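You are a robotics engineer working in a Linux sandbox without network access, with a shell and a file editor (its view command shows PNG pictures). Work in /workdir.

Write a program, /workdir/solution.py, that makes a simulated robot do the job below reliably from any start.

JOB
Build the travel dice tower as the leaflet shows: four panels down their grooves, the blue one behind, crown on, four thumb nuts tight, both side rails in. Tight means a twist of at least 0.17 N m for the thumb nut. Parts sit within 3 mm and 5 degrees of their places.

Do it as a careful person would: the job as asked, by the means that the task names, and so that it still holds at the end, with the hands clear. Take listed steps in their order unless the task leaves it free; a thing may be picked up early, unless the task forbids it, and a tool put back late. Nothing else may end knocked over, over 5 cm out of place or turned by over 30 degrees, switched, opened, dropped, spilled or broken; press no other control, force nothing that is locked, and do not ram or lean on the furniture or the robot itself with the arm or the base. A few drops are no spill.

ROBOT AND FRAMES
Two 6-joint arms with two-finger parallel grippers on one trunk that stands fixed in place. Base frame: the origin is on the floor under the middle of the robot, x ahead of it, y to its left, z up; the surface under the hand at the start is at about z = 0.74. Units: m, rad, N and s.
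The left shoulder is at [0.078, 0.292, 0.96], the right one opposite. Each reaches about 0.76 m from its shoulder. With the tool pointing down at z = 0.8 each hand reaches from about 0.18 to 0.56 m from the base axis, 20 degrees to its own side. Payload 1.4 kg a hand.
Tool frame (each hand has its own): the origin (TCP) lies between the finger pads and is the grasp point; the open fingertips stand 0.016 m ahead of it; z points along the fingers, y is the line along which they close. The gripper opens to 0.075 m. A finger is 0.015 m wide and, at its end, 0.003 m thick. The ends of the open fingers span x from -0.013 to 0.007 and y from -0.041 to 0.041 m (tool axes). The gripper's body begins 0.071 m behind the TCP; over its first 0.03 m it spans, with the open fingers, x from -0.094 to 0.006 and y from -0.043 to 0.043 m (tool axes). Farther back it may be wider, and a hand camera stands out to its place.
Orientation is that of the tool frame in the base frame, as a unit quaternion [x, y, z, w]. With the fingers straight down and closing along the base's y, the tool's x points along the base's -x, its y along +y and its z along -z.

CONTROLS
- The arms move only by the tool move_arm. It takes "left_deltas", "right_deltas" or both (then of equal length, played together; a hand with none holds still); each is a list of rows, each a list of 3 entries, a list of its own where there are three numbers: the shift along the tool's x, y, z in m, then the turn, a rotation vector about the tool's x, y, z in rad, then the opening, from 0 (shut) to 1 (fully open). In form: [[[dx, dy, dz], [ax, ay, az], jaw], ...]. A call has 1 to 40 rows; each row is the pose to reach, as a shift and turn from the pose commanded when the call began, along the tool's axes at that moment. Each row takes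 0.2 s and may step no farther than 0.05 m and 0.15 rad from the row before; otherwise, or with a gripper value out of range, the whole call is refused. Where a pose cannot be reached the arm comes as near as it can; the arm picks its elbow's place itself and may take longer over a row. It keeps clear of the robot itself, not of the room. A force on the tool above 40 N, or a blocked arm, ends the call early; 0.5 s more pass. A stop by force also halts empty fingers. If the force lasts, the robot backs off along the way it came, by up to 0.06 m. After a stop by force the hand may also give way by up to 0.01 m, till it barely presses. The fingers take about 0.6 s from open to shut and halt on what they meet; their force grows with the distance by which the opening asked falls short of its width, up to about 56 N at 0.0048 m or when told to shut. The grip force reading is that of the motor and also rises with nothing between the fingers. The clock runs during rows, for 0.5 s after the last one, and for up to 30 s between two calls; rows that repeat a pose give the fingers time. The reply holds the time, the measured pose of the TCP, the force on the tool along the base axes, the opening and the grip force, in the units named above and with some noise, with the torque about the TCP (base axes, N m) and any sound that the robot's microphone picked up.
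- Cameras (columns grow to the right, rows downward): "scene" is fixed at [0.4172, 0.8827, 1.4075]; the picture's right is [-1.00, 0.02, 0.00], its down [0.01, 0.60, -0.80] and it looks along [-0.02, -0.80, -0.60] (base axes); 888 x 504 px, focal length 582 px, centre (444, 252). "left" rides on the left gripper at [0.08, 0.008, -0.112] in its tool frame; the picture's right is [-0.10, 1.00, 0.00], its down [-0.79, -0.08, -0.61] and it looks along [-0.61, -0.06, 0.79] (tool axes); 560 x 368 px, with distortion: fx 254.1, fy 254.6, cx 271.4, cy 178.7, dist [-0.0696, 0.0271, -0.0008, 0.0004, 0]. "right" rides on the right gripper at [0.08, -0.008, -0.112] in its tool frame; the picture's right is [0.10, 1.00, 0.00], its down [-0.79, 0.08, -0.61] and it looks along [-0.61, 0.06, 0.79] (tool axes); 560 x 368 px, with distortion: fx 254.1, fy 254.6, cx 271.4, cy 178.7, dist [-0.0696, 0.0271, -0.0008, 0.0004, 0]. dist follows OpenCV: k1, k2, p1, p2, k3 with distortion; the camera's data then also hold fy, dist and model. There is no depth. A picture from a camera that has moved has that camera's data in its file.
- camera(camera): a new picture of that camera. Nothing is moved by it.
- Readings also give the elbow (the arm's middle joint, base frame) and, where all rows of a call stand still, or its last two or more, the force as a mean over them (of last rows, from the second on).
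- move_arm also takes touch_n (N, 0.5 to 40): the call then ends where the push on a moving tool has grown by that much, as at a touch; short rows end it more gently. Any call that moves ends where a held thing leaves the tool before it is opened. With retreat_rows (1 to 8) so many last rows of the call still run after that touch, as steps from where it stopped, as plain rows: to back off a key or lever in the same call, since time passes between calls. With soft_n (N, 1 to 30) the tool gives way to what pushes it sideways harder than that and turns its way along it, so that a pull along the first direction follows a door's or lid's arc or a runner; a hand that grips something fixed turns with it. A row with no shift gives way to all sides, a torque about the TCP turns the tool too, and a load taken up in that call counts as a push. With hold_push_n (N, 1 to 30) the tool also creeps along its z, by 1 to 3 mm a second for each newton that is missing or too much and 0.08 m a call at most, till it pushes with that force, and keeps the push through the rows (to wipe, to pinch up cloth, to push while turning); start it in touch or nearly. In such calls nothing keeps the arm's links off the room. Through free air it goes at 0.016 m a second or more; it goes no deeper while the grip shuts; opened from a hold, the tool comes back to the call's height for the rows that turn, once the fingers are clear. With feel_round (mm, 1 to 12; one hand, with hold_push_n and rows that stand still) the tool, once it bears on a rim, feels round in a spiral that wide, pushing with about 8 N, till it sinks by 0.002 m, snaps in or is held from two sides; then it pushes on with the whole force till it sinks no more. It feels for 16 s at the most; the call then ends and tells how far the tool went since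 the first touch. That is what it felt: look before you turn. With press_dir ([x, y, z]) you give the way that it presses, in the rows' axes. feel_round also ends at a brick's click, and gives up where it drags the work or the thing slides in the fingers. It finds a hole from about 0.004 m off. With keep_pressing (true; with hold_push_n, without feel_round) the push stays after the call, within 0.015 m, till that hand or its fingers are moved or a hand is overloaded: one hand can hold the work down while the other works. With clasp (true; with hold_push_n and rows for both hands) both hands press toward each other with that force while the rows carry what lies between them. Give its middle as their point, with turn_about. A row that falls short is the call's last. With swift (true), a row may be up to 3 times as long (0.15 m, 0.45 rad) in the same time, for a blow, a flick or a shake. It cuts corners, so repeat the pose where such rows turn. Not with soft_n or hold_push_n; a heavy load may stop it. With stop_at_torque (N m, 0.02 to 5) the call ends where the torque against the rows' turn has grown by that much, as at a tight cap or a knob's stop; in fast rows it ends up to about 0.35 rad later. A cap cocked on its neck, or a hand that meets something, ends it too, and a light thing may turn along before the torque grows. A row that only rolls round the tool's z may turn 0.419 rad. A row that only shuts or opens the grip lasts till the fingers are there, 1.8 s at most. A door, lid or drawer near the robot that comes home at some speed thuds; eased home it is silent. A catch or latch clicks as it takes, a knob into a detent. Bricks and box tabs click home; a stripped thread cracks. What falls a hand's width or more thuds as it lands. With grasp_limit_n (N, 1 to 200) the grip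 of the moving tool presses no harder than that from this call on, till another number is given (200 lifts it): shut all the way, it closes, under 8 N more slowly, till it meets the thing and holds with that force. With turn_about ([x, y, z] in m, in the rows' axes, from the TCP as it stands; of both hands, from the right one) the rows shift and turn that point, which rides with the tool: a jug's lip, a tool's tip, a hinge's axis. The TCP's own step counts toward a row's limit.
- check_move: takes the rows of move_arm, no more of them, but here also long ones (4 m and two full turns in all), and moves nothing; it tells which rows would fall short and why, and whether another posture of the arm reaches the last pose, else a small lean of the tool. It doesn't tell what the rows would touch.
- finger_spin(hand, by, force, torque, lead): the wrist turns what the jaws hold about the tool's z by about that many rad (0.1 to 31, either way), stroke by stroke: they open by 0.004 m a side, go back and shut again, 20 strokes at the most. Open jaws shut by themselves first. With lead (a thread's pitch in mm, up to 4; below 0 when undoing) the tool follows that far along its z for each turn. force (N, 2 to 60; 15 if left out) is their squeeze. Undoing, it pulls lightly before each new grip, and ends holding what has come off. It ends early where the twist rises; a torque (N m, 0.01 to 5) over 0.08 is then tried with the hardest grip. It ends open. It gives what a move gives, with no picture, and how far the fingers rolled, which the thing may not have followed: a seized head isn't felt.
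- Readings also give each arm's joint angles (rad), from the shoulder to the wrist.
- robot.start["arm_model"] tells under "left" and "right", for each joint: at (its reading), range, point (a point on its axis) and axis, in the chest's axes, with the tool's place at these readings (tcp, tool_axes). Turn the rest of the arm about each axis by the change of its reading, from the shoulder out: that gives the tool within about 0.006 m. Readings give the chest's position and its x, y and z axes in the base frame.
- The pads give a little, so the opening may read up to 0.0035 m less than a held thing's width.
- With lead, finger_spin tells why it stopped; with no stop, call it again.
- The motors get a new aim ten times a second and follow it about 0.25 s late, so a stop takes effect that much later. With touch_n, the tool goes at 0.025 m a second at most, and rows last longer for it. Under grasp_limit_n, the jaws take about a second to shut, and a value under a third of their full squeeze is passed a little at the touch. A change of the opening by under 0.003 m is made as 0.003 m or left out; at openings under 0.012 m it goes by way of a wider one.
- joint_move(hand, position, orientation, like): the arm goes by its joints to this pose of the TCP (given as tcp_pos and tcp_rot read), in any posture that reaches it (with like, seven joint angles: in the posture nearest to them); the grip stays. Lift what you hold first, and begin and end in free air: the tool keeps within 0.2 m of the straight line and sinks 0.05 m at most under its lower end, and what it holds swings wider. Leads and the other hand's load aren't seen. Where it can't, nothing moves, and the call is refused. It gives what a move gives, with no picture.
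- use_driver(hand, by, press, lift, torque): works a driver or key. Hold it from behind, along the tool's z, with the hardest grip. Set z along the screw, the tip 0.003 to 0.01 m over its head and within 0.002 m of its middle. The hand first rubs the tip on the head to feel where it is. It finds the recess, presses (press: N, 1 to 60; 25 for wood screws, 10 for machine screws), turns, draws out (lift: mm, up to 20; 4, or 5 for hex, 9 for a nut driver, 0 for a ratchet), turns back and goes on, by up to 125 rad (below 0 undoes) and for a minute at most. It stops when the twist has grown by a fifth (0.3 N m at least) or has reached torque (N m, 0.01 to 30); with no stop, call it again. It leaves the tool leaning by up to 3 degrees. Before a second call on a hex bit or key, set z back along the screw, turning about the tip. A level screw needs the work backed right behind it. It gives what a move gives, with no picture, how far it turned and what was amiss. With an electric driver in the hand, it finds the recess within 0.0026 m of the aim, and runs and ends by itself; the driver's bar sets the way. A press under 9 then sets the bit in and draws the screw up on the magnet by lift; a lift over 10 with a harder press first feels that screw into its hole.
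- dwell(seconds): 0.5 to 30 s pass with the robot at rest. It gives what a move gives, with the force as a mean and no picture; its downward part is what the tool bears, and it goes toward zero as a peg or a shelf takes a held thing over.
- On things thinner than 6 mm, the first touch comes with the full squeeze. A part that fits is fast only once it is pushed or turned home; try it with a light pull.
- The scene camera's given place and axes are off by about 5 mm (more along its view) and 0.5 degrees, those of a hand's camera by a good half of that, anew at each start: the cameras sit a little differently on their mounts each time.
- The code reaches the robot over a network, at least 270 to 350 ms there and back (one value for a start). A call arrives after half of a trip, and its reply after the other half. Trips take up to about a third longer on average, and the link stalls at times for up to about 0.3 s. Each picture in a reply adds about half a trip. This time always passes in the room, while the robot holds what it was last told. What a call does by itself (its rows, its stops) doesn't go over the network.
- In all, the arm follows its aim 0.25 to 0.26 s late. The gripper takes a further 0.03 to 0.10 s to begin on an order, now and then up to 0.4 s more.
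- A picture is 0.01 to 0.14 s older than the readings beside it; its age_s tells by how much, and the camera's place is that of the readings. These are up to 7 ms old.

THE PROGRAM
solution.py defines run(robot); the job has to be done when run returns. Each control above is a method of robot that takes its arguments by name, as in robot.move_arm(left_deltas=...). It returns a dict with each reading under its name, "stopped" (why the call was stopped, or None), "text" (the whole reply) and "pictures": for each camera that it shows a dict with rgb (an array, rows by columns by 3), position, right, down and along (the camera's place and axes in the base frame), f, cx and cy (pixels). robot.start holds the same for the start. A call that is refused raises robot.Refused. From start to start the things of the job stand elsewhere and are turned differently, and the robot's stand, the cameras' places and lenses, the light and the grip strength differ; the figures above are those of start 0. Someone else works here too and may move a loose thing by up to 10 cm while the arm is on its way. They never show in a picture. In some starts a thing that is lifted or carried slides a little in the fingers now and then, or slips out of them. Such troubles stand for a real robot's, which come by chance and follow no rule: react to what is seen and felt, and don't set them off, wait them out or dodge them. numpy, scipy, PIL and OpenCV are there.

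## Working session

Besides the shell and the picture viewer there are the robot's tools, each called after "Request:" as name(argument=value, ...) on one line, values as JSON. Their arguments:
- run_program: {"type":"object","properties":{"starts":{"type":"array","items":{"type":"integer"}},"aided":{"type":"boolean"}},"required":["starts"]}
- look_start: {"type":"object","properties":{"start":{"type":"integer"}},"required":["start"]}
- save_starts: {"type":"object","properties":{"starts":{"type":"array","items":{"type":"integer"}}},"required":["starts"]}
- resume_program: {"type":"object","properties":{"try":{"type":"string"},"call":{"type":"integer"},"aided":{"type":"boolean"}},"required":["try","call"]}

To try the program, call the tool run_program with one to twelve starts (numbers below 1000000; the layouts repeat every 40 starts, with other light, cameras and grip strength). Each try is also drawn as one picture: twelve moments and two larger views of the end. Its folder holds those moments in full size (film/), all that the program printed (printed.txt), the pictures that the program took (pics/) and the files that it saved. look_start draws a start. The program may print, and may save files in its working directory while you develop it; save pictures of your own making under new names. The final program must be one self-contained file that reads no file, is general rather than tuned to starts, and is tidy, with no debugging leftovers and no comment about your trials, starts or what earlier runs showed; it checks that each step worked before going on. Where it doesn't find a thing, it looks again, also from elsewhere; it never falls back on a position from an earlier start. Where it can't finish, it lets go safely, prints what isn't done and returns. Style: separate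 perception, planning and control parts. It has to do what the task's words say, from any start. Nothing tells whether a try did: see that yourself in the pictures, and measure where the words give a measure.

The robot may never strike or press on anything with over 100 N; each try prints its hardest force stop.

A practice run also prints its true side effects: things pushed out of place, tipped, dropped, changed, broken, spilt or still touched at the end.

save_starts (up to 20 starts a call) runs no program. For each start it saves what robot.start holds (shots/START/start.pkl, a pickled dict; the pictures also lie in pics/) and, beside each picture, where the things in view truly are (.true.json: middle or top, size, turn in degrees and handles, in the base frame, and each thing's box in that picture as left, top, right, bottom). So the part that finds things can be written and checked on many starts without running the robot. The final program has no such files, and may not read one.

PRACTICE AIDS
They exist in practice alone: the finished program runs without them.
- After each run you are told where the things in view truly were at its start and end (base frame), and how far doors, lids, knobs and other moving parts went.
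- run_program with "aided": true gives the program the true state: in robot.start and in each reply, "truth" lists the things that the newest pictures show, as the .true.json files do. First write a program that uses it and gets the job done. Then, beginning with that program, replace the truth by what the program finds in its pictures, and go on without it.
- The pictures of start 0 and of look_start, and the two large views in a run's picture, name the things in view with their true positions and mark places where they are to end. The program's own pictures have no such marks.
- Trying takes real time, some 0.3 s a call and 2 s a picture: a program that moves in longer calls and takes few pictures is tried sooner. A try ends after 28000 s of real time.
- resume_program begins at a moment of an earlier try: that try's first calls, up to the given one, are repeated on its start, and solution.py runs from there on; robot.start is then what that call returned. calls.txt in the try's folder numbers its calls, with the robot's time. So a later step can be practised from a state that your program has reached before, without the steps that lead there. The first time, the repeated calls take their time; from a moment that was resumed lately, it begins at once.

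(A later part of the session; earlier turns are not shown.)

View /workdir/v/m.png

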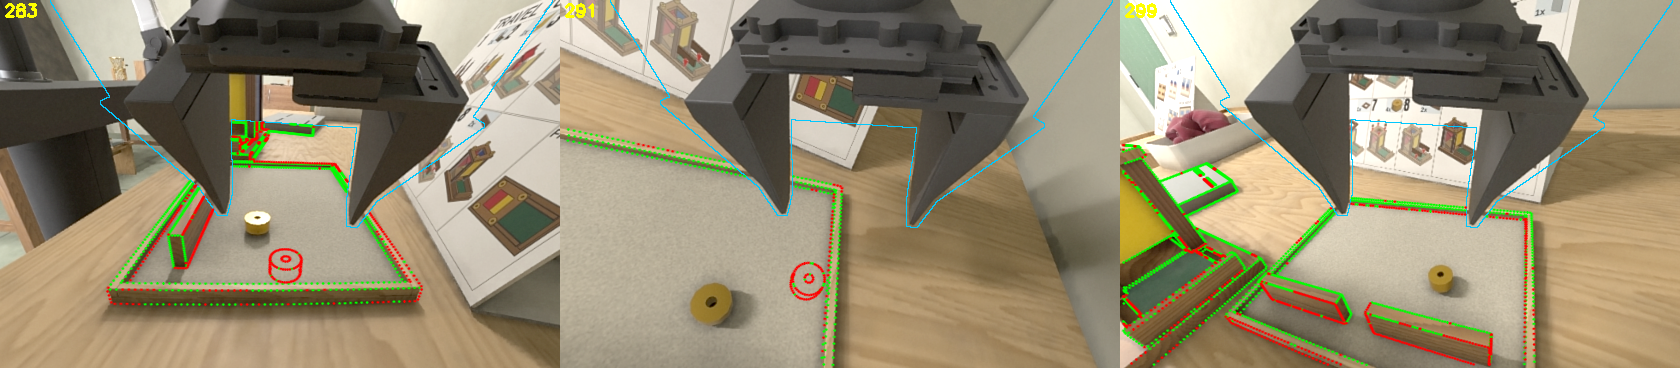

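```bash
cd /workdir && wc -l src/*.py
```

```text
   128 src/10_geometry.py
   104 src/20_arm.py
   236 src/30_shapes.py
   225 src/40_vision.py
   359 src/50_world.py
   413 src/60_planning.py
   141 src/70_control.py
   622 src/80_job.py
  2228 total
```

```bash
cd /workdir && cat src/70_control.py
```

```text
# ======================================================================
# Control
# ======================================================================

class Trouble(Exception):
    """A step went wrong in a way that another try may mend."""


HARDEST_GRIP = 200
HOME = {hand: shift(0.28, 0.4 * SIDE[hand], 1.0) @ hand_down(0, 0.1) for hand in SIDE}


class Arms:
    """Moves the arms to true poses. The joints are soft, so each aim is set off by what the arm lagged before."""

    def __init__(self, robot, world):
        self.robot, self.world, self.read = robot, world, {}
        self._note(robot.start)
        self.aim = dict(self.read)
        self.lag = {hand: np.eye(4) for hand in SIDE}
        self.jaw = {hand: OPENING for hand in SIDE}

    def _note(self, reply, moved=None, detour=0.0):
        self.reply = reply
        for hand in SIDE:
            self.read[hand] = pose(Rotation.from_quat(reply[hand + '_tcp_rot']).as_matrix(), reply[hand + '_tcp_pos'])
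            self.world.note_joints(hand, solve_joints(hand, self.read[hand])[0], detour * (hand == moved))
            self.world.opening[hand] = reply[hand + '_grip_width']

    def picture(self, hand):
        return self.robot.camera(camera=hand)['pictures'][hand]

    def target(self, hand):
        """The true pose that the tool was last sent to."""
        return self.world.chain(hand, solve_joints(hand, self.aim[hand] @ inv(self.lag[hand]))[0])[6]

    def sync(self, hand):
        """Takes the place where the tool has come to rest as the one that it was sent to."""
        self.lag[hand] = inv(self.read[hand]) @ self.aim[hand]

    def _send(self, hand, aims, jaws, detour=0.0, **options):
        for first in range(0, len(aims), 40):
            part = list(zip(aims, jaws))[first:first + 40]
            steps = [untwist(inv(self.aim[hand]) @ aim) for aim, _ in part]
            rows = [[d[:3].tolist(), d[3:].tolist(), float(np.clip(jaw / OPENING, 0, 1))] for d, (_, jaw) in zip(steps, part)]
            try:
                reply = self.robot.move_arm(**{hand + '_deltas': rows}, **options)
            except self.robot.Refused as refusal:
                raise Trouble(f'the {hand} arm refused a move: {refusal}')
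            self._note(reply, hand, detour)
            self.aim[hand], self.jaw[hand] = part[-1]
            if reply['stopped'] or 'out of reach' in reply['text']:
                self.aim[hand], self.lag[hand] = self.read[hand], np.eye(4)
                if 'torque' in (reply['stopped'] or '') and 'stop_at_torque' in options:
                    self.jaw[hand] = part[0][1]
                    return
                raise Trouble(f'the {hand} arm stopped: {reply["stopped"] or "out of reach"}')

    def _play(self, hand, q, jaws=None, **options):
        jaws = np.broadcast_to(self.jaw[hand] if jaws is None else jaws, len(q))
        aims, widths, stride = [self.aim[hand]], [], 3 if options.get('swift') else 1
        for aim, jaw in zip(links(hand, q)[6] @ self.lag[hand], jaws):
            rows = through([aims[-1], aim], 0.048 * stride, 0.145 * stride)
            aims, widths = aims + rows, widths + [jaw] * len(rows)
        self._send(hand, aims[1:], widths, np.linalg.norm(q - self.world.q[hand], axis=1).max(), **options)

    def follow(self, hand, poses, jaws=None, **options):
        """Takes the tool through true poses, one in each fifth of a second."""
        q, slack = self.world.joints_for(hand, np.array(poses))
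        if slack.min() < -3 * MM:
            raise Trouble(f'the {hand} arm does not reach that far')
        self._play(hand, q, jaws, **options)

    def slide(self, hand, *poses, step=12 * MM, jaw=None):
        """Takes the tool along straight ways."""
        self.follow(hand, through([self.target(hand), *poses], step, min(0.12, 10 * step)), jaw)

    def settle(self, hand, T, lever=0.0, within=0.8 * MM, rise=7 * MM):
        """Comes down on a pose, again and again until the readings agree with it."""
        for attempt in range(4):
            self.sync(hand)
            self.follow(hand, through([self.target(hand), shift(0, 0, rise) @ T], 10 * MM, 0.1)
                        + [shift(0, 0, rise * k) @ T for k in (1, 0.7, 0.4, 0.15, 0, 0)])
            distance, angle = apart(self.world.pose(hand), T)
            if distance + 0.5 * lever * angle < within * (1 + 0.3 * attempt):
                break
        if distance > 6 * MM:
            raise Trouble(f'the {hand} hand does not get to its place')
        self.sync(hand)

    def travel(self, hand, q, but=(), jaw=None):
        """Goes to these joint readings by a free way; False if there is none."""
        room = Room(self.world, hand, but, max(self.world.opening[hand], jaw or 0))
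        nodes = None if room.gaps(q[None])[0] < 0 else find_path(room, self.world.q[hand], q, self.world.rng)
        if nodes is None:
            return False
        rows = []
        for a, b in zip(nodes, nodes[1:]):
            line = joint_line(a, b, 0.02)
            tools = links(hand, line)[6]
            pace = np.clip(room.gaps(line)[1:] / 0.04, 0.3, 1)[:, None] * (0.036, 0.13)
            time = np.r_[0, np.cumsum((np.array([apart(A, B) for A, B in zip(tools, tools[1:])]) / pace).max(1))]
            ticks = np.linspace(0, time[-1], math.ceil(time[-1]) + 1)[1:]
            rows += list(np.column_stack([np.interp(ticks, time, joint) for joint in line.T])) + [b]
        self.lag[hand] = np.eye(4)
        self._play(hand, np.array(rows + [q]), jaw)
        distance, angle = apart(self.aim[hand], self.read[hand])
        if distance > 0.02 or angle > 0.1:
            self.aim[hand] = self.read[hand]
            raise Trouble(f'the {hand} arm fell short')
        self.aim[hand] = between(self.aim[hand], self.read[hand], 3)[0]
        self.sync(hand)
        return True

    def go(self, hand, q, but=(), jaw=None):
        """As travel; the other hand makes way if it must."""
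        if not self.travel(hand, q, but, jaw):
            self.park(OTHER[hand])
            if not self.travel(hand, q, but, jaw):
                raise Trouble(f'the {hand} arm has no free way')

    def rise(self, hand):
        """Lifts a hand straight up toward the height of the kit's top, as far as it has reach and room."""
        T = self.target(hand)
        poses = shift(0, 0, np.arange(0, max(0.97 - T[2, 3], 0.005), 0.012)) @ T
        q, slack = self.world.joints_for(hand, poses)
        gaps = Room(self.world, hand).gaps(q)
        count = np.argmin(np.r_[(slack > 0) & (gaps > min(gaps[0], 8 * MM) - 2 * MM), False])
        if count > 1:
            self.follow(hand, poses[1:count])

    def park(self, hand):
        q = solve_joints(hand, HOME[hand])[0]
        if np.abs(q - self.world.q[hand]).max() > 0.1 and not self.travel(hand, q):
            raise Trouble(f'the {hand} arm has no free way home')

    def grip(self, hand, width):
        self._send(hand, [self.aim[hand]] * 2, [width] * 2, grasp_limit_n=HARDEST_GRIP)
        return self.world.opening[hand]
```

```bash
cd /workdir && sed -n 1,330p src/80_job.py
```

```text
# ======================================================================
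# The job
# ======================================================================

JOLT = sd6(0.8, 0, 0, 0.4)
NUDGED = (sd6(3, 0.1, 0.05, 1.5),)
SHOVED = NUDGED + (sd6(12, 0.1, 0.05, 6),)
SLID = (sd_in_pads(3, 3), sd_in_pads(8, 9))
LIGHT_GRIP = 18
TWIST_AIMS = (0.34, 0.32, 0.3, 0.28)  # N m as read, friction included; less if the fingers keep slipping


def disc(centre, radius, height):
    P = lattice(span(-1, 1, 7), span(-1, 1, 7), [0])
    return P[np.linalg.norm(P, axis=1) < 1.1] * radius + (centre[0], centre[1], height)


class Builder:
    """The steps of the job and the skills that they share."""

    def __init__(self, robot):
        self.world = World(robot.start)
        self.arms = Arms(robot, self.world)
        self.start_pictures = robot.start['pictures']

    # -- looking

    def look(self, hand, *names, wider=NUDGED):
        """Takes a picture and corrects the poses of these things; tells for each whether it was seen."""
        world = self.world
        view, seen = world.view(hand, self.arms.picture(hand)), []
        for name in names:
            by_crown = name == 'frame' and world.things['crown'].parent == 'frame' and world.recognise(view, 'crown', wider)
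            seen.append(world.recognise(view, name, SLID if world.root(name) else () if by_crown else wider) or by_crown or False)
        return seen

    def face(self, hand, groups, distances, unlike=(), **wishes):
        """Takes a hand to where its camera sees these groups of points."""
        for attempt in range(2):
            for q in choose_view(self.world, hand, groups, distances, unlike, **wishes):
                if np.array_equal(q, self.world.q[hand]) or self.arms.travel(hand, q, jaw=OPENING):
                    return self.world.camera(hand)[0][:3, 3]
            if attempt or self.holding(OTHER[hand]):
                raise Trouble(f'the {hand} hand finds no place to look from')
            self.arms.park(OTHER[hand])

    def holding(self, hand):
        return next((name for name in self.world.known() if self.world.things[name].parent == hand), None)

    def eye_for(self, name):
        """The free hand that is nearer to where a thing is, or was last."""
        world = self.world
        T = world.pose(name) if name in world.known() else world.things[name].last_seen
        return max(SIDE, key=lambda hand: (not self.holding(hand), SIDE[hand] * T[1, 3]))

    def inspect(self, hand, name, also=(), before=(), unlike=(), wider=NUDGED, tries=3):
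        """Looks at a thing from one place after another, until it is seen."""
        eyes, size = list(unlike), self.world.things[name].shape.radius
        for _ in range(tries):
            eyes.append(self.face(hand, [marks_of(self.world, name)], (0.17 + 0.6 * size, 0.22 + size), eyes))
            if self.look(hand, *before, name, *also, wider=wider)[len(before)]:
                return True
        return False

    def find(self, hand, name, centre, reach):
        """Searches the table round a point for the frame, the stand or the tray."""
        world, eyes, thing = self.world, [], self.world.things[name]
        near_yaw, shape = None if thing.last_seen is None else yaw_of(thing.last_seen), None
        if name == 'stand':
            shape = stand_shape([panel for panel in world.on('stand') if panel != 'clear'])
        elif name == 'frame':
            shape = frame_shape(b for part in world.on('frame') if part != 'clear'
                                for b in world.things[part].shape.placed(world.things[part].T))
        for attempt in range(7):
            spot = np.array(centre) + world.rng.uniform(-0.08, 0.08, 2) * (attempt > 0)
            eyes.append(self.face(hand, [disc(spot, 0.15, TABLE + 0.03)], (0.33, 0.45), eyes[-2:]))
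            view = world.view(hand, self.arms.picture(hand))
            for seen in world.scan(view, name, centre, reach, shape, near_yaw=near_yaw if attempt < 4 else None)[:1]:
                if seen.merit() > 0.52:
                    world.adopt(hand, name, seen)
                    if self.inspect(hand, name, unlike=eyes[-1:], wider=SHOVED, tries=2):
                        return
                    world.forget(name, remember=False)
        raise Trouble(f'the {name} was not found')

    # -- the first look round

    def learn_cameras(self):
        for hand in SIDE:
            picture = self.start_pictures[hand]
            for attempt in range(4):
                if self.world.learn_mount(hand, picture):
                    break
                self.arms.slide(hand, shift(0, 0.03 * SIDE[hand], 0) @ self.world.pose(hand) @ turn('z', 0.2))
                picture = self.arms.picture(hand)
            self.world.view(hand, picture)

    def survey(self):
        world = self.world
        if 'tray' not in world.known():
            self.find('right', 'tray', (0.44, -0.28), 0.2)
        if 'stand' not in world.known():
            self.find('left', 'stand', (0.41, 0.3), 0.2)
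        self.arms.park('right')
        middle = (world.pose('stand')[:2, 3] + world.pose('tray')[:2, 3]) / 2
        if 'frame' not in world.known():
            self.find('left', 'frame', middle, 0.2)
        world.charted = True
        self.arms.park('left')
        if not self.inspect('right', 'frame', also=['tray', 'stand'], wider=SHOVED):
            world.forget('frame')
            raise Trouble('the frame is not where it was seen')
        self.find_fittings()
        self.arms.park('right')
        front = min(apply(world.pose(name), world.things[name].shape.corners)[:, 0].min() for name in ('stand', 'tray'))
        strip = lattice(front - span(0, 0.13, 5), middle[1] + span(-0.1, 0.1, 5), [TABLE + MM])
        eyes = []
        while len(eyes) < 3 and (not eyes or world.table_edge > max(front - 0.07, 0.22)):
            eyes.append(self.face('left', [strip], (0.26, 0.34), eyes))
            self.look('left', 'frame', 'stand', 'tray')
            world.find_table_edge(world.latest['left'], front, middle[1])

    def find_fittings(self):
        """Searches the tray, and round where they were last, for the missing crown, nuts and rails."""
        world, eyes = self.world, []
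        leads = {kind: [] for kind in (('crown',), NUTS, RAILS)}
        for attempt in range(16):
            missing = [name for name in FITTINGS if name not in world.known()]
            if not missing:
                return
            lost = world.things[missing[0]].last_seen is not None and attempt % 4 in (0, 3)
            hand = self.eye_for(missing[0]) if lost else 'right'
            centre = (world.things[missing[0]].last_seen if lost else world.pose('tray'))[:2, 3]
            spot, radius = centre + world.rng.uniform(-0.09, 0.09, 2) * (attempt > 1), 0.12 if attempt < 2 else 0.07
            hints = next(poses for kind, poses in leads.items() if missing[0] in kind)
            if hints and attempt > 1 and attempt % 3:
                hints.append(hints.pop(0))
                spot, radius = hints[-1][:2, 3], 0.05
            eyes.append(self.face(hand, [disc(spot, radius, TABLE + 0.02)], (0.19 + 0.4 * radius, 0.32), eyes[-2:]))
            self.look(hand, 'tray', 'frame')
            for kind, poses in leads.items():
                world.spot_fittings(world.latest[hand], kind, spot, 0.15, poses)
        raise Trouble(f'the {missing[0]} was not found')

    # -- taking and letting go

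    def stand_off(self, hand, T):
        """Joint readings a little back from a tool pose."""
        poses = np.array([shift(0, 0, up) @ T @ shift(0, 0, -back) for up, back in
                          [(0.012, 0.045), (0.005, 0.04), (0.03, 0.02), (0.042, 0.0), (0.0, 0.03)]])
        q, slack = self.world.joints_for(hand, poses)
        return q[np.minimum(slack, SPARE_REACH / 2).argmax()]

    def reach_for(self, hand, name, grip):
        """Looks at a thing from just above and goes down round it with open fingers."""
        world, arms, kind = self.world, self.arms, kind_of(name)
        planned, holder = world.pose(name), world.things[name].parent
        arms.go(hand, self.stand_off(hand, planned @ grip), jaw=OPENING)
        seen = self.look(hand, *[holder] * bool(holder), name)
        if not any(seen) or apart(planned, world.pose(name))[0] > 0.012:
            raise Trouble(f'the {name} is not where it was')
        T = world.pose(name) @ grip
        arms.slide(hand, T @ shift(0, 0, -0.03), jaw=WIDTH[kind] + MARGIN[kind])
        arms.sync(hand)
        arms.slide(hand, T @ shift(0, 0, -0.01), step=7 * MM)
        arms.settle(hand, T, within=1.2 * MM)

    def feels(self, hand, name):
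        """Whether the fingers stand as far apart as this thing is wide."""
        return -3.5 * MM < self.world.opening[hand] - WIDTH[kind_of(name)] < 2.5 * MM

    def take(self, hand, name, grip):
        world = self.world
        self.reach_for(hand, name, grip)
        self.arms.grip(hand, 0)
        print('gripped', name, world.opening[hand], untwist(inv(grip) @ world.relative(hand, name)))
        if not self.feels(hand, name):
            self.let_go(hand)
            raise Trouble(f'the fingers missed the {name}')
        world.things[name].taken_from = world.things[name].parent, world.things[name].T
        world.put(name, hand, self.between_pads(world.relative(name, hand), grip), sd_in_pads(1.5, 1.2))

    @staticmethod
    def between_pads(held, grip):
        """A thing's pose in the tool, squared up and centred as the pads make it."""
        off = untwist(held @ grip)
        return twist(off * [1, 0, 1, 0, 1, 0]) @ inv(grip)

    def let_go(self, hand):
        """Opens the fingers a little and draws the hand back."""
        world, arms = self.world, self.arms
        arms.grip(hand, min(world.opening[hand] + RELEASE, OPENING))
        arms.slide(hand, world.chain(hand, self.stand_off(hand, arms.target(hand)))[6])

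    # -- the frame

    def place_frame(self):
        """Carries the empty frame to where both hands reach it."""
        world = self.world
        goal = choose_frame_place(world)
        for _ in range(8):
            distance, angle = apart(world.pose('frame'), goal)
            if distance < 7 * MM and angle < 0.06:
                return
            way = frame_way(world, goal)
            hand, grip, count = choose_frame_grip(world, way)
            if hand is None:
                raise Trouble('the frame is out of reach')
            self.arms.park(OTHER[hand])
            self.take(hand, 'frame', grip)
            self.carry_frame(hand, way[:count])
            if not self.inspect(hand, 'frame', also=['stand', 'tray'], wider=SHOVED):
                raise Trouble('the frame is not where it was put')
        raise Trouble('the frame does not get to its place')

    def carry_frame(self, hand, way):
        world, arms = self.world, self.arms
        grip, unloaded = inv(world.things['frame'].T), arms.lag[hand]
        raised = shift(0, 0, 9 * MM) @ arms.target(hand)
        for _ in range(4):
            arms.slide(hand, raised, step=4 * MM)
            arms.sync(hand)
            print('lift', untwist(inv(raised) @ world.pose(hand)), untwist(arms.lag[hand]), arms.reply[hand + '_force'])
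        arms.follow(hand, shift(0, 0, 9 * MM) @ way @ grip)
        print('carried', untwist(inv(way[-1]) @ world.pose('frame')))
        arms.sync(hand)
        arms.slide(hand, shift(0, 0, 5 * MM) @ way[-1] @ grip, step=3 * MM)
        arms.lag[hand] = unloaded
        arms.slide(hand, way[-1] @ grip, step=3 * MM)
        print('down', untwist(inv(way[-1]) @ world.pose('frame')))
        self.leave_frame(hand)
        self.let_go(hand)

    def leave_frame(self, hand):
        """Lowers the frame onto the table, unless it stands there already."""
        world, T = self.world, self.world.pose('frame')
        standing = flat(T[0, 3], T[1, 3], TABLE, yaw_of(T))
        if T[2, 3] > TABLE + 3 * MM and self.feels(hand, 'frame'):
            self.arms.slide(hand, standing @ inv(world.things['frame'].T), step=3 * MM)
        world.put('frame', None, standing, sd6(3, 0.2, 0.05, 1.5))

    # -- parts on their way to the frame

    def fetch(self, hand, name, seat):
        """Takes and lifts a part, unless the hand has it already, and tells its way into its seat."""
        world, arms = self.world, self.arms
        frame = world.pose('frame')[None]
        if self.holding(hand) != name:
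            plan = rate_plans(world, hand, name, seat, frame)[1][0]
            if plan is None:
                raise Trouble(f'the {name} is out of reach')
            self.take(hand, name, plan[0])
            arms.slide(hand, shift(0, 0, 0.035) @ arms.target(hand), step=6 * MM)
            arms.sync(hand)
            self.look(hand, name)
        return rate_plans(world, hand, name, seat, frame, inv(world.relative(name, hand)))[1][0][1]

    def tool_for(self, hand, name, T):
        """The tool's pose that gives a held part this pose in the frame."""
        return self.world.pose('frame') @ T @ inv(self.world.relative(name, hand))

    def watch(self, hand, way):
        """Measures a held part against the frame with both cameras; tells whether that is sure enough."""
        world, name = self.world, way.name
        seen = np.array([self.look(eye, 'frame', name) for eye in (OTHER[hand], hand)], bool)
        doubt = max(world.doubt(name, 'frame', (s * way.half * MM, 0, 0)) for s in (-1, 1))
        print('watch', way.values(world.relative(name, 'frame')), 'doubt %.2f' % (1000 * doubt))
        return seen.any(0).all() and doubt < (0.6 if name in NUTS else 1.1) * MM

    def present(self, hand, way):
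        """Brings a held part near its seat, and the other hand to where it sees both."""
        world, name, eyes = self.world, way.name, []
        q = world.joints_for(hand, np.array([self.tool_for(hand, name, T) for T in way.passes()]))[0]
        self.arms.go(hand, q[1])
        mouth = apply(world.pose('frame') @ way.seat, (0, 0, way.depth * MM))
        for _ in range(3):
            groups = [marks_of(world, 'frame', mouth), marks_of(world, name, mouth)]
            near, steep = ((0.11, 0.19), 0.0) if name in NUTS else ((0.17, 0.25), 0.3)
            eyes.append(self.face(OTHER[hand], groups, near, eyes, partner=q, steep=steep))
            if self.watch(hand, way):
                return self.arms.sync(hand)
        raise Trouble(f'the {name} cannot be seen well enough over the frame')

    def steer(self, hand, way, *rows):
        """Takes a held part through rows of Entry values; tells where it has got to."""
        self.arms.follow(hand, [self.tool_for(hand, way.name, way.pose(*row)) for row in rows])
        at = way.values(self.world.relative(way.name, 'frame'))
        print('steer', np.array(rows[-1]), '->', at, self.arms.reply[hand + '_force'])
        return at

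    def poise(self, hand, way, values, within=1.2 * MM):
        self.arms.settle(hand, self.tool_for(hand, way.name, way.pose(*values)), way.half * MM * 2, within, 5 * MM)

    def deliver(self, hand, name, seat, insert, holder='frame'):
        """Puts a part in a seat by the given skill, which tells whether it went in."""
        world, way, done = self.world, self.fetch(hand, name, seat), False
        self.present(hand, way)
        try:
            done = insert(hand, way)
        finally:
            world.loosen('frame', JOLT)
            if not done and self.feels(hand, name):
                self.withdraw(hand, way)
        if not done:
            raise Trouble(f'the {name} did not go in')
        T = way.seat @ shift(0, 0, NUT_TRAVEL * MM * (insert == self.insert_nut))
        world.put(name, holder, world.relative('frame', holder) @ T, sd6(0.5, 0.6, 0.3, 0.3))
        self.let_go(hand)

    def fit_part(self, name):
        """Takes a part to its seat with the hand that reaches best; a nut may change hands on the crown."""
        world, seat = self.world, SEAT[name]
        if world.things[name].parent != 'frame':
            hand = world.root(name)
            if not hand:
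                hand, rating = choose_hand(world, name, seat)
                if name in NUTS and rating < 0.02 and world.things[name].parent != 'crown':
                    self.deliver(choose_hand(world, name, NUT_REST)[0], name, NUT_REST, self.set_down, 'crown')
                    hand = choose_hand(world, name, seat)[0]
            self.deliver(hand, name, seat, getattr(self, 'insert_' + kind_of(name)))
        self.check_seated(name)

    def withdraw(self, hand, way):
        height = way.values(self.world.relative(way.name, 'frame'))[2]
        self.arms.slide(hand, shift(0, 0, (12 - min(height, 0)) * MM) @ self.world.pose(hand), step=5 * MM)
        self.arms.sync(hand)

    def height_in_seat(self, name):
```

```bash
cd /workdir && sed -n 330,622p src/80_job.py
```

```text
    def height_in_seat(self, name):
        """Looks at a part that has been let go, and tells how far (mm) it stands over its seat."""
        world = self.world
        world.loosen(name, sd6(0, 3, 0, 0))
        seen = [self.look(eye, 'frame', name, wider=())[1] for eye in SIDE]
        if not any(seen) or world.doubt(name, 'frame', (0, 0, 0)) > 1.2 * MM:
            if not self.inspect(self.eye_for(name), name, before=['frame'], wider=()) and not any(seen):
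                raise Trouble(f'the {name} is not seen in its place')
        print('seated', untwist(inv(SEAT[name]) @ world.relative(name, 'frame')), world.doubt(name, 'frame', (0, 0, 0)))
        return (world.relative(name, 'frame')[2, 3] - SEAT[name][2, 3]) / MM

    def check_seated(self, name):
        """Sees that a part is in its seat, and presses it home if it stands high."""
        height = self.height_in_seat(name)
        if name not in NUTS and height > 2:
            self.press_home(name)
            if self.height_in_seat(name) > 3:
                raise Trouble(f'the {name} does not go home')

    def press_home(self, name):
        """Takes hold of a part that has stuck and works it down."""
        world = self.world
        hand = choose_hand(world, name, SEAT[name])[0]
        plan = rate_plans(world, hand, name, SEAT[name], world.pose('frame')[None])[1][0]
        if plan is None:
            raise Trouble(f'the {name} is out of reach')
        self.take(hand, name, plan[0])
        T = world.things[name].taken_from[1]
        self.arms.follow(hand, [self.tool_for(hand, name, shift(0, 0, (SEAT[name][2, 3] - T[2, 3] - 8 * MM) * k / 16) @ T
                                              @ turn('y', 0.02 * math.sin(k * math.pi / 2))) for k in range(1, 17)])
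        world.put(name, 'frame', shift(0, 0, SEAT[name][2, 3] - T[2, 3]) @ T, sd6(0.5, 0.6, 0.3, 0.3))
        self.let_go(hand)

    def lower_home(self, hand, way, reach):
        """Lets a part that has entered down into its seat, as far as the fingers have room."""
        lifts = np.arange(0, 30, 2)
        tools = shift(0, 0, lifts * MM) @ way.seat @ inv(self.world.relative(way.name, hand))
        short = lifts[np.argmax(finger_room(self.world, way.name, tools) > 2.5 * MM)]
        goal, height = (short or -5) - way.depth, way.values(self.world.relative(way.name, 'frame'))[2]
        while height > short + 3 - way.depth:
            low = max(goal, height - 55)
            before, height = height, self.steer(hand, way, *[(reach, 0, h) for h in np.arange(low, height, 5)[::-1]])[2]
            if height > before - 2:
                return height < (25 if way.name in PANELS else 5) - way.depth
        return True

    # -- the skills for each kind of part

    def insert_panel(self, hand, way):
        """One corner of the foot is swept along a post till it slips into the groove; then the other sinks in."""
        self.arms.slide(hand, self.tool_for(hand, way.name, way.pose(*OVER_GROOVE)), step=5 * MM)
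        self.arms.sync(hand)
        self.watch(hand, way)
        self.poise(hand, way, (31, -2, -4, 0.1, 0.16))
        at = self.steer(hand, way, *np.linspace((31, -2, -4, 0.1, 0.16), (38.5, -2, -4, 0.1, 0.16), 5))
        inside, last = min(at[0] + 2.4, 38.5), (38.5, -2, -4, 0.1, 0.16)
        for sweep in (5, -6, 8, -9):
            far, pressed = (41, sweep, -4, 0.1, 0.16), (43.5, 0, -4, 0.1, 0.08)
            at, last = self.steer(hand, way, *np.linspace(last, far, 9), *np.linspace(far, pressed, 7)), pressed
            if at[0] > inside:
                break
        else:
            return False
        self.steer(hand, way, *np.linspace(pressed, (43.5, 0, -4, 0.1, 0), 4),
                   *[(43.5 - k / 5, 0, -4 - k / 3, 0.1 - k / 150, 0.025 * math.sin(k * math.pi / 3)) for k in range(1, 13)],
                   *np.linspace((41, 0, -8, 0.02, 0), (40, 0, -16, 0, 0), 4))
        for swing in (0.04, 0.07, None):
            at = way.values(self.world.relative(way.name, 'frame'))
            if at[2] + 79 * at[3] < -8:
                return self.lower_home(hand, way, PANEL_HALF)
            if swing:
                self.steer(hand, way, *[(42, 0, -12 - k / 4, 0, swing * math.sin(k * math.pi / 4)) for k in range(1, 17)])
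        return False

    def insert_crown(self, hand, way):
        """The crown circles a little as it sinks onto the studs' points."""
        self.poise(hand, way, (0, 0, 4))
        self.watch(hand, way)
        self.poise(hand, way, (0, 0, 3), 0.8 * MM)
        for radius in (1.5, 3, 4.5):
            t = np.arange(1, 19)
            wide = radius * np.minimum(1, np.minimum(t, 18 - t) / 4)
            at = self.steer(hand, way, *np.column_stack([wide * np.cos(t), wide * np.sin(t), 2 - 0.55 * t, 0 * t, 0.008 * wide * np.sin(0.6 * t)]))
            if at[2] < -4.5:
                return self.lower_home(hand, way, 0)
        return False

    def insert_rail(self, hand, way):
        """One end of the rail goes into the slot and along to its end; then the other sinks in."""
        self.arms.slide(hand, self.tool_for(hand, way.name, way.pose(46, 0, 7, 0.06)), step=5 * MM)
        self.arms.sync(hand)
        self.watch(hand, way)
        self.poise(hand, way, (46, 0, 3, 0.06))
        for swing in (1.5, 3, 4.5):
            self.steer(hand, way, *[(46, swing * math.sin(k * math.pi / 3), 2 - 0.65 * k, 0.06) for k in range(1, 13)])
            at = self.steer(hand, way, *[(min(46 + k, 51), 0, -6 - k / 4, max(0.06 - 0.007 * k, -0.01), 0.012 * swing * math.sin(k * math.pi / 3))
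                                         for k in range(1, 13)], (48, 0, -10), (48, 0, -10))
            if max(at[2], at[2] + 96 * at[3]) < -3:
                return True
        return False

    def set_down(self, hand, way):
        self.poise(hand, way, (0, 0, 3 - way.depth))
        return self.steer(hand, way, *[(0, 0, h - way.depth) for h in (1, -1, -3, -3)])[2] < 2 - way.depth

    def insert_nut(self, hand, way):
        """The nut circles on the stud's point till it drops on; it gets a first turn and is tried with a light pull."""
        self.poise(hand, way, (0, 0, 5))
        self.watch(hand, way)
        for radius in (2.5, 4.5, 6):
            self.poise(hand, way, (0, 0, 3.5), 0.8 * MM)
            t = np.arange(1, int(6 * radius))
            wide = radius * np.minimum(t / (len(t) - 3), (len(t) - t) / 3)
            self.steer(hand, way, *np.column_stack([wide * np.cos(0.9 * t), wide * np.sin(0.9 * t), np.maximum(3 - 1.5 * t, -5)]))
            self.watch(hand, way)
            if way.values(self.world.relative(way.name, 'frame'))[2] < 0.3:
                pressed = self.steer(hand, way, *[(0, 0, -5, 0, yaw) for yaw in span(0, FIRST_TURN, 10)])[2]
                if self.steer(hand, way, *[(0, 0, height, 0, FIRST_TURN) for height in (0, 6, 6)])[2] < pressed + 2.5:
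                    self.steer(hand, way, *[(0, 0, -3, 0, FIRST_TURN)] * 2)
                    return True
        return False

    def screw_down(self, name):
        """Turns a nut down its thread, stroke by stroke with a light grip, and then tight."""
        world, arms = self.world, self.arms
        hand, G = choose_stroke(world, name)
        if hand is None:
            raise Trouble(f'the {name} is out of reach')
        arms.park(OTHER[hand])
        self.reach_for(hand, name, G[0])
        arms.lag[hand], wide, height, down = np.eye(4), WIDTH['nut'] + MARGIN['nut'], NUT_TRAVEL, False
        aims = itertools.chain(TWIST_AIMS, itertools.repeat(TWIST_AIMS[-1]))
        for _ in range(int(12 + 10 * NUT_TRAVEL / (STROKE_STEP * len(G)))):
            nut = world.pose(name)
            here = np.argmin([apart(world.pose(hand), T)[1] for T in nut @ G])
            back = nut @ G[np.r_[here:0:-3, 0, 0, 0]]
            arms.follow(hand, back, [wide] * (len(back) - 1) + [0], swift=True, grasp_limit_n=HARDEST_GRIP if down else LIGHT_GRIP)
            if not self.feels(hand, name):
                raise Trouble(f'the fingers missed the {name}')
            if down:
                resists = self.tighten(hand, nut, G[0], next(aims))
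            else:
                arms.follow(hand, nut @ G[np.r_[2:len(G):2, -1]], swift=True, stop_at_torque=0.1)
                resists = bool(arms.reply['stopped'])
            arms.grip(hand, wide)
            world.loosen(name, sd6(0, 0.6, 0, 0))
            world.loosen('frame', JOLT / 3)
            if not any(self.look(hand, 'frame', name)):
                raise Trouble('the frame is not where it was')
            before, height = height, (world.relative(name, 'frame')[2, 3] - SEAT[name][2, 3]) / MM
            print('stroke', height, down, resists)
            if down and resists and height < 1.5:
                return self.let_go(hand)
            down = not down and (resists and height < 1.5 or max(before, height) < 0.2)
        raise Trouble(f'the {name} does not get tight')

    def tighten(self, hand, nut, grip, aim):
        """Turns by small steps till the twist is there, and presses the tower down so that it doesn't turn along."""
        arms, pressed, twists = self.arms, shift(0, 0, -12 * MM) @ nut, [0.0]
        arms.follow(hand, through([nut @ grip, pressed @ grip], 4 * MM, 1))
        for angle in np.arange(0.05, 0.85, 0.05):
            arms.follow(hand, [pressed @ turn('z', -angle) @ grip] * 2)
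            twists.append(arms.reply[hand + '_ft_torque'][2])
            if np.mean(twists[-2:]) > aim:
                break
        arms.follow(hand, through([pressed @ turn('z', -angle) @ grip, nut @ turn('z', 0.05 - angle) @ grip], 4 * MM, 1))
        print('twists', twists)
        return np.mean(twists[-2:]) > aim

    # -- when something has gone wrong

    def free_hand(self, hand):
        """Notes a part that has left the fingers; lets go of what isn't carried, and lifts the hand."""
        world, name = self.world, self.holding(hand)
        if name == 'frame':
            self.leave_frame(hand)
        elif name and self.feels(hand, name):
            return
        elif name:
            world.forget(name)
        if world.opening[hand] < OPENING - 5 * MM:
            self.let_go(hand)
        self.arms.rise(hand)

    def relocate(self, name):
        """Looks at the frame, the stand or the tray, and searches for it if it has gone; tells how far it moved."""
        world, hand = self.world, self.eye_for(name)
        if name in world.known():
            before = world.pose(name)
            if self.inspect(hand, name, wider=SHOVED, tries=2):
                return apart(before, world.pose(name))[0]
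            world.forget(name)
        self.find(hand, name, world.things[name].last_seen[:2, 3], 0.14)
        return apart(world.things[name].last_seen, world.pose(name))[0]

    def seek(self, name):
        """Looks for a part that has gone: in its seat and where it was taken from, then round about."""
        world, thing = self.world, self.world.things[name]
        world.forget(name)
        for holder, T in [('frame', SEAT[name] @ shift(0, 0, 3 * MM)), thing.taken_from] if thing.taken_from else []:
            world.put(name, holder, T, sd6(1, 3, 0.5, 1))
            if self.inspect(self.eye_for(name), name, before=[holder or 'tray'], wider=(), tries=2):
                return
            world.forget(name, remember=False)
        if name in PANELS:
            raise Trouble(f'the {name} is neither in the stand nor in its grooves')
        self.find_fittings()

    def put_back(self, hand):
        """Sets a held part down where it was taken from."""
        world, arms, name = self.world, self.arms, self.holding(hand)
        holder, T = world.things[name].taken_from
        clear = 22 * MM if holder == 'stand' else 3 * MM

        def tool(up, across=0.0):
            return shift(0, 0, up) @ world.pose(holder) @ T @ shift(0, across) @ inv(world.relative(name, hand))
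        arms.go(hand, world.joints_for(hand, tool(0.035))[0])
        self.look(hand, holder or 'tray', name)
        arms.settle(hand, tool(clear))
        arms.follow(hand, [tool(up, 0.1 * up * math.sin(k)) for k, up in enumerate(np.arange(clear, -3 * MM, -MM))])
        world.put(name, holder, T, sd6(1.5, 0.5, 0.5, 1))
        self.let_go(hand)

    def survey_again(self, subject):
        """Finds the frame anew, and the stand or the tray that a step takes its part from."""
        world, thing = self.world, self.world.things.get(subject)
        self.relocate('frame')
        for name in ('stand', 'tray'):
            needed = subject == 'frame' or thing and thing.parent not in ('frame', *SIDE) and (subject in PANELS) == (name == 'stand')
            if (needed or name not in world.known()) and self.relocate(name) > 5 * MM and name == 'tray':
                for fitting in set(FITTINGS) & set(world.on(None)):
                    world.forget(fitting)

    def recover(self, subject, afresh):
        """Frees the hands and finds again what a step needs; with `afresh`, a held part is put back first."""
        world = self.world
        for hand in SIDE:
            self.free_hand(hand)
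        if world.table_edge is None:
            return
        try:
            world.charted = False
            self.survey_again(subject)
        finally:
            world.charted = True
        if world.root(subject) in SIDE:
            if afresh:
                self.put_back(world.root(subject))
        elif subject in SEAT:
            if subject not in world.known() or not self.inspect(self.eye_for(subject), subject, tries=2):
                self.seek(subject)
        self.find_fittings()

    # -- the leaflet

    def steps(self):
        """Each step's title, the thing that it handles, and its action."""
        def each(verb, action, names):
            return [(f'{verb} the {name}', name, functools.partial(action, name)) for name in names]
        return [('learn the cameras', None, self.learn_cameras), ('find the kit', None, self.survey),
                ('set the frame', 'frame', self.place_frame), *each('fit', self.fit_part, PANELS + ('crown',) + NUTS),
                *each('tighten', self.screw_down, NUTS), *each('fit', self.fit_part, RAILS)]

    def clear_hands(self):
        """Puts back what the hands still hold and takes them away from the work."""
        for hand in SIDE:
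            self.free_hand(hand)
            if self.holding(hand):
                self.put_back(hand)
        for hand in SIDE:
            self.arms.park(hand)

    def insist(self, title, subject, action):
        """Tries a step several times, each time a little differently; tells whether it worked."""
        for attempt in range(7):
            self.world.whim = 0.005 * attempt
            try:
                if attempt:
                    self.recover(subject, afresh=attempt in (3, 5))
                action()
                return True
            except (Trouble, np.linalg.LinAlgError) as trouble:
                print(f'{title}: {trouble}', loud=True)
        return False


def run(robot):
    builder = Builder(robot)
    left_over = list(itertools.dropwhile(lambda step: builder.insist(*step), builder.steps()))
    titles = [title for title, _, _ in left_over]
    if not builder.insist('clear the hands', None, builder.clear_hands):
        titles.append('clear the hands')
    print('Not done: ' + ', '.join(titles) if titles else 'The dice tower is built.', loud=True)
```

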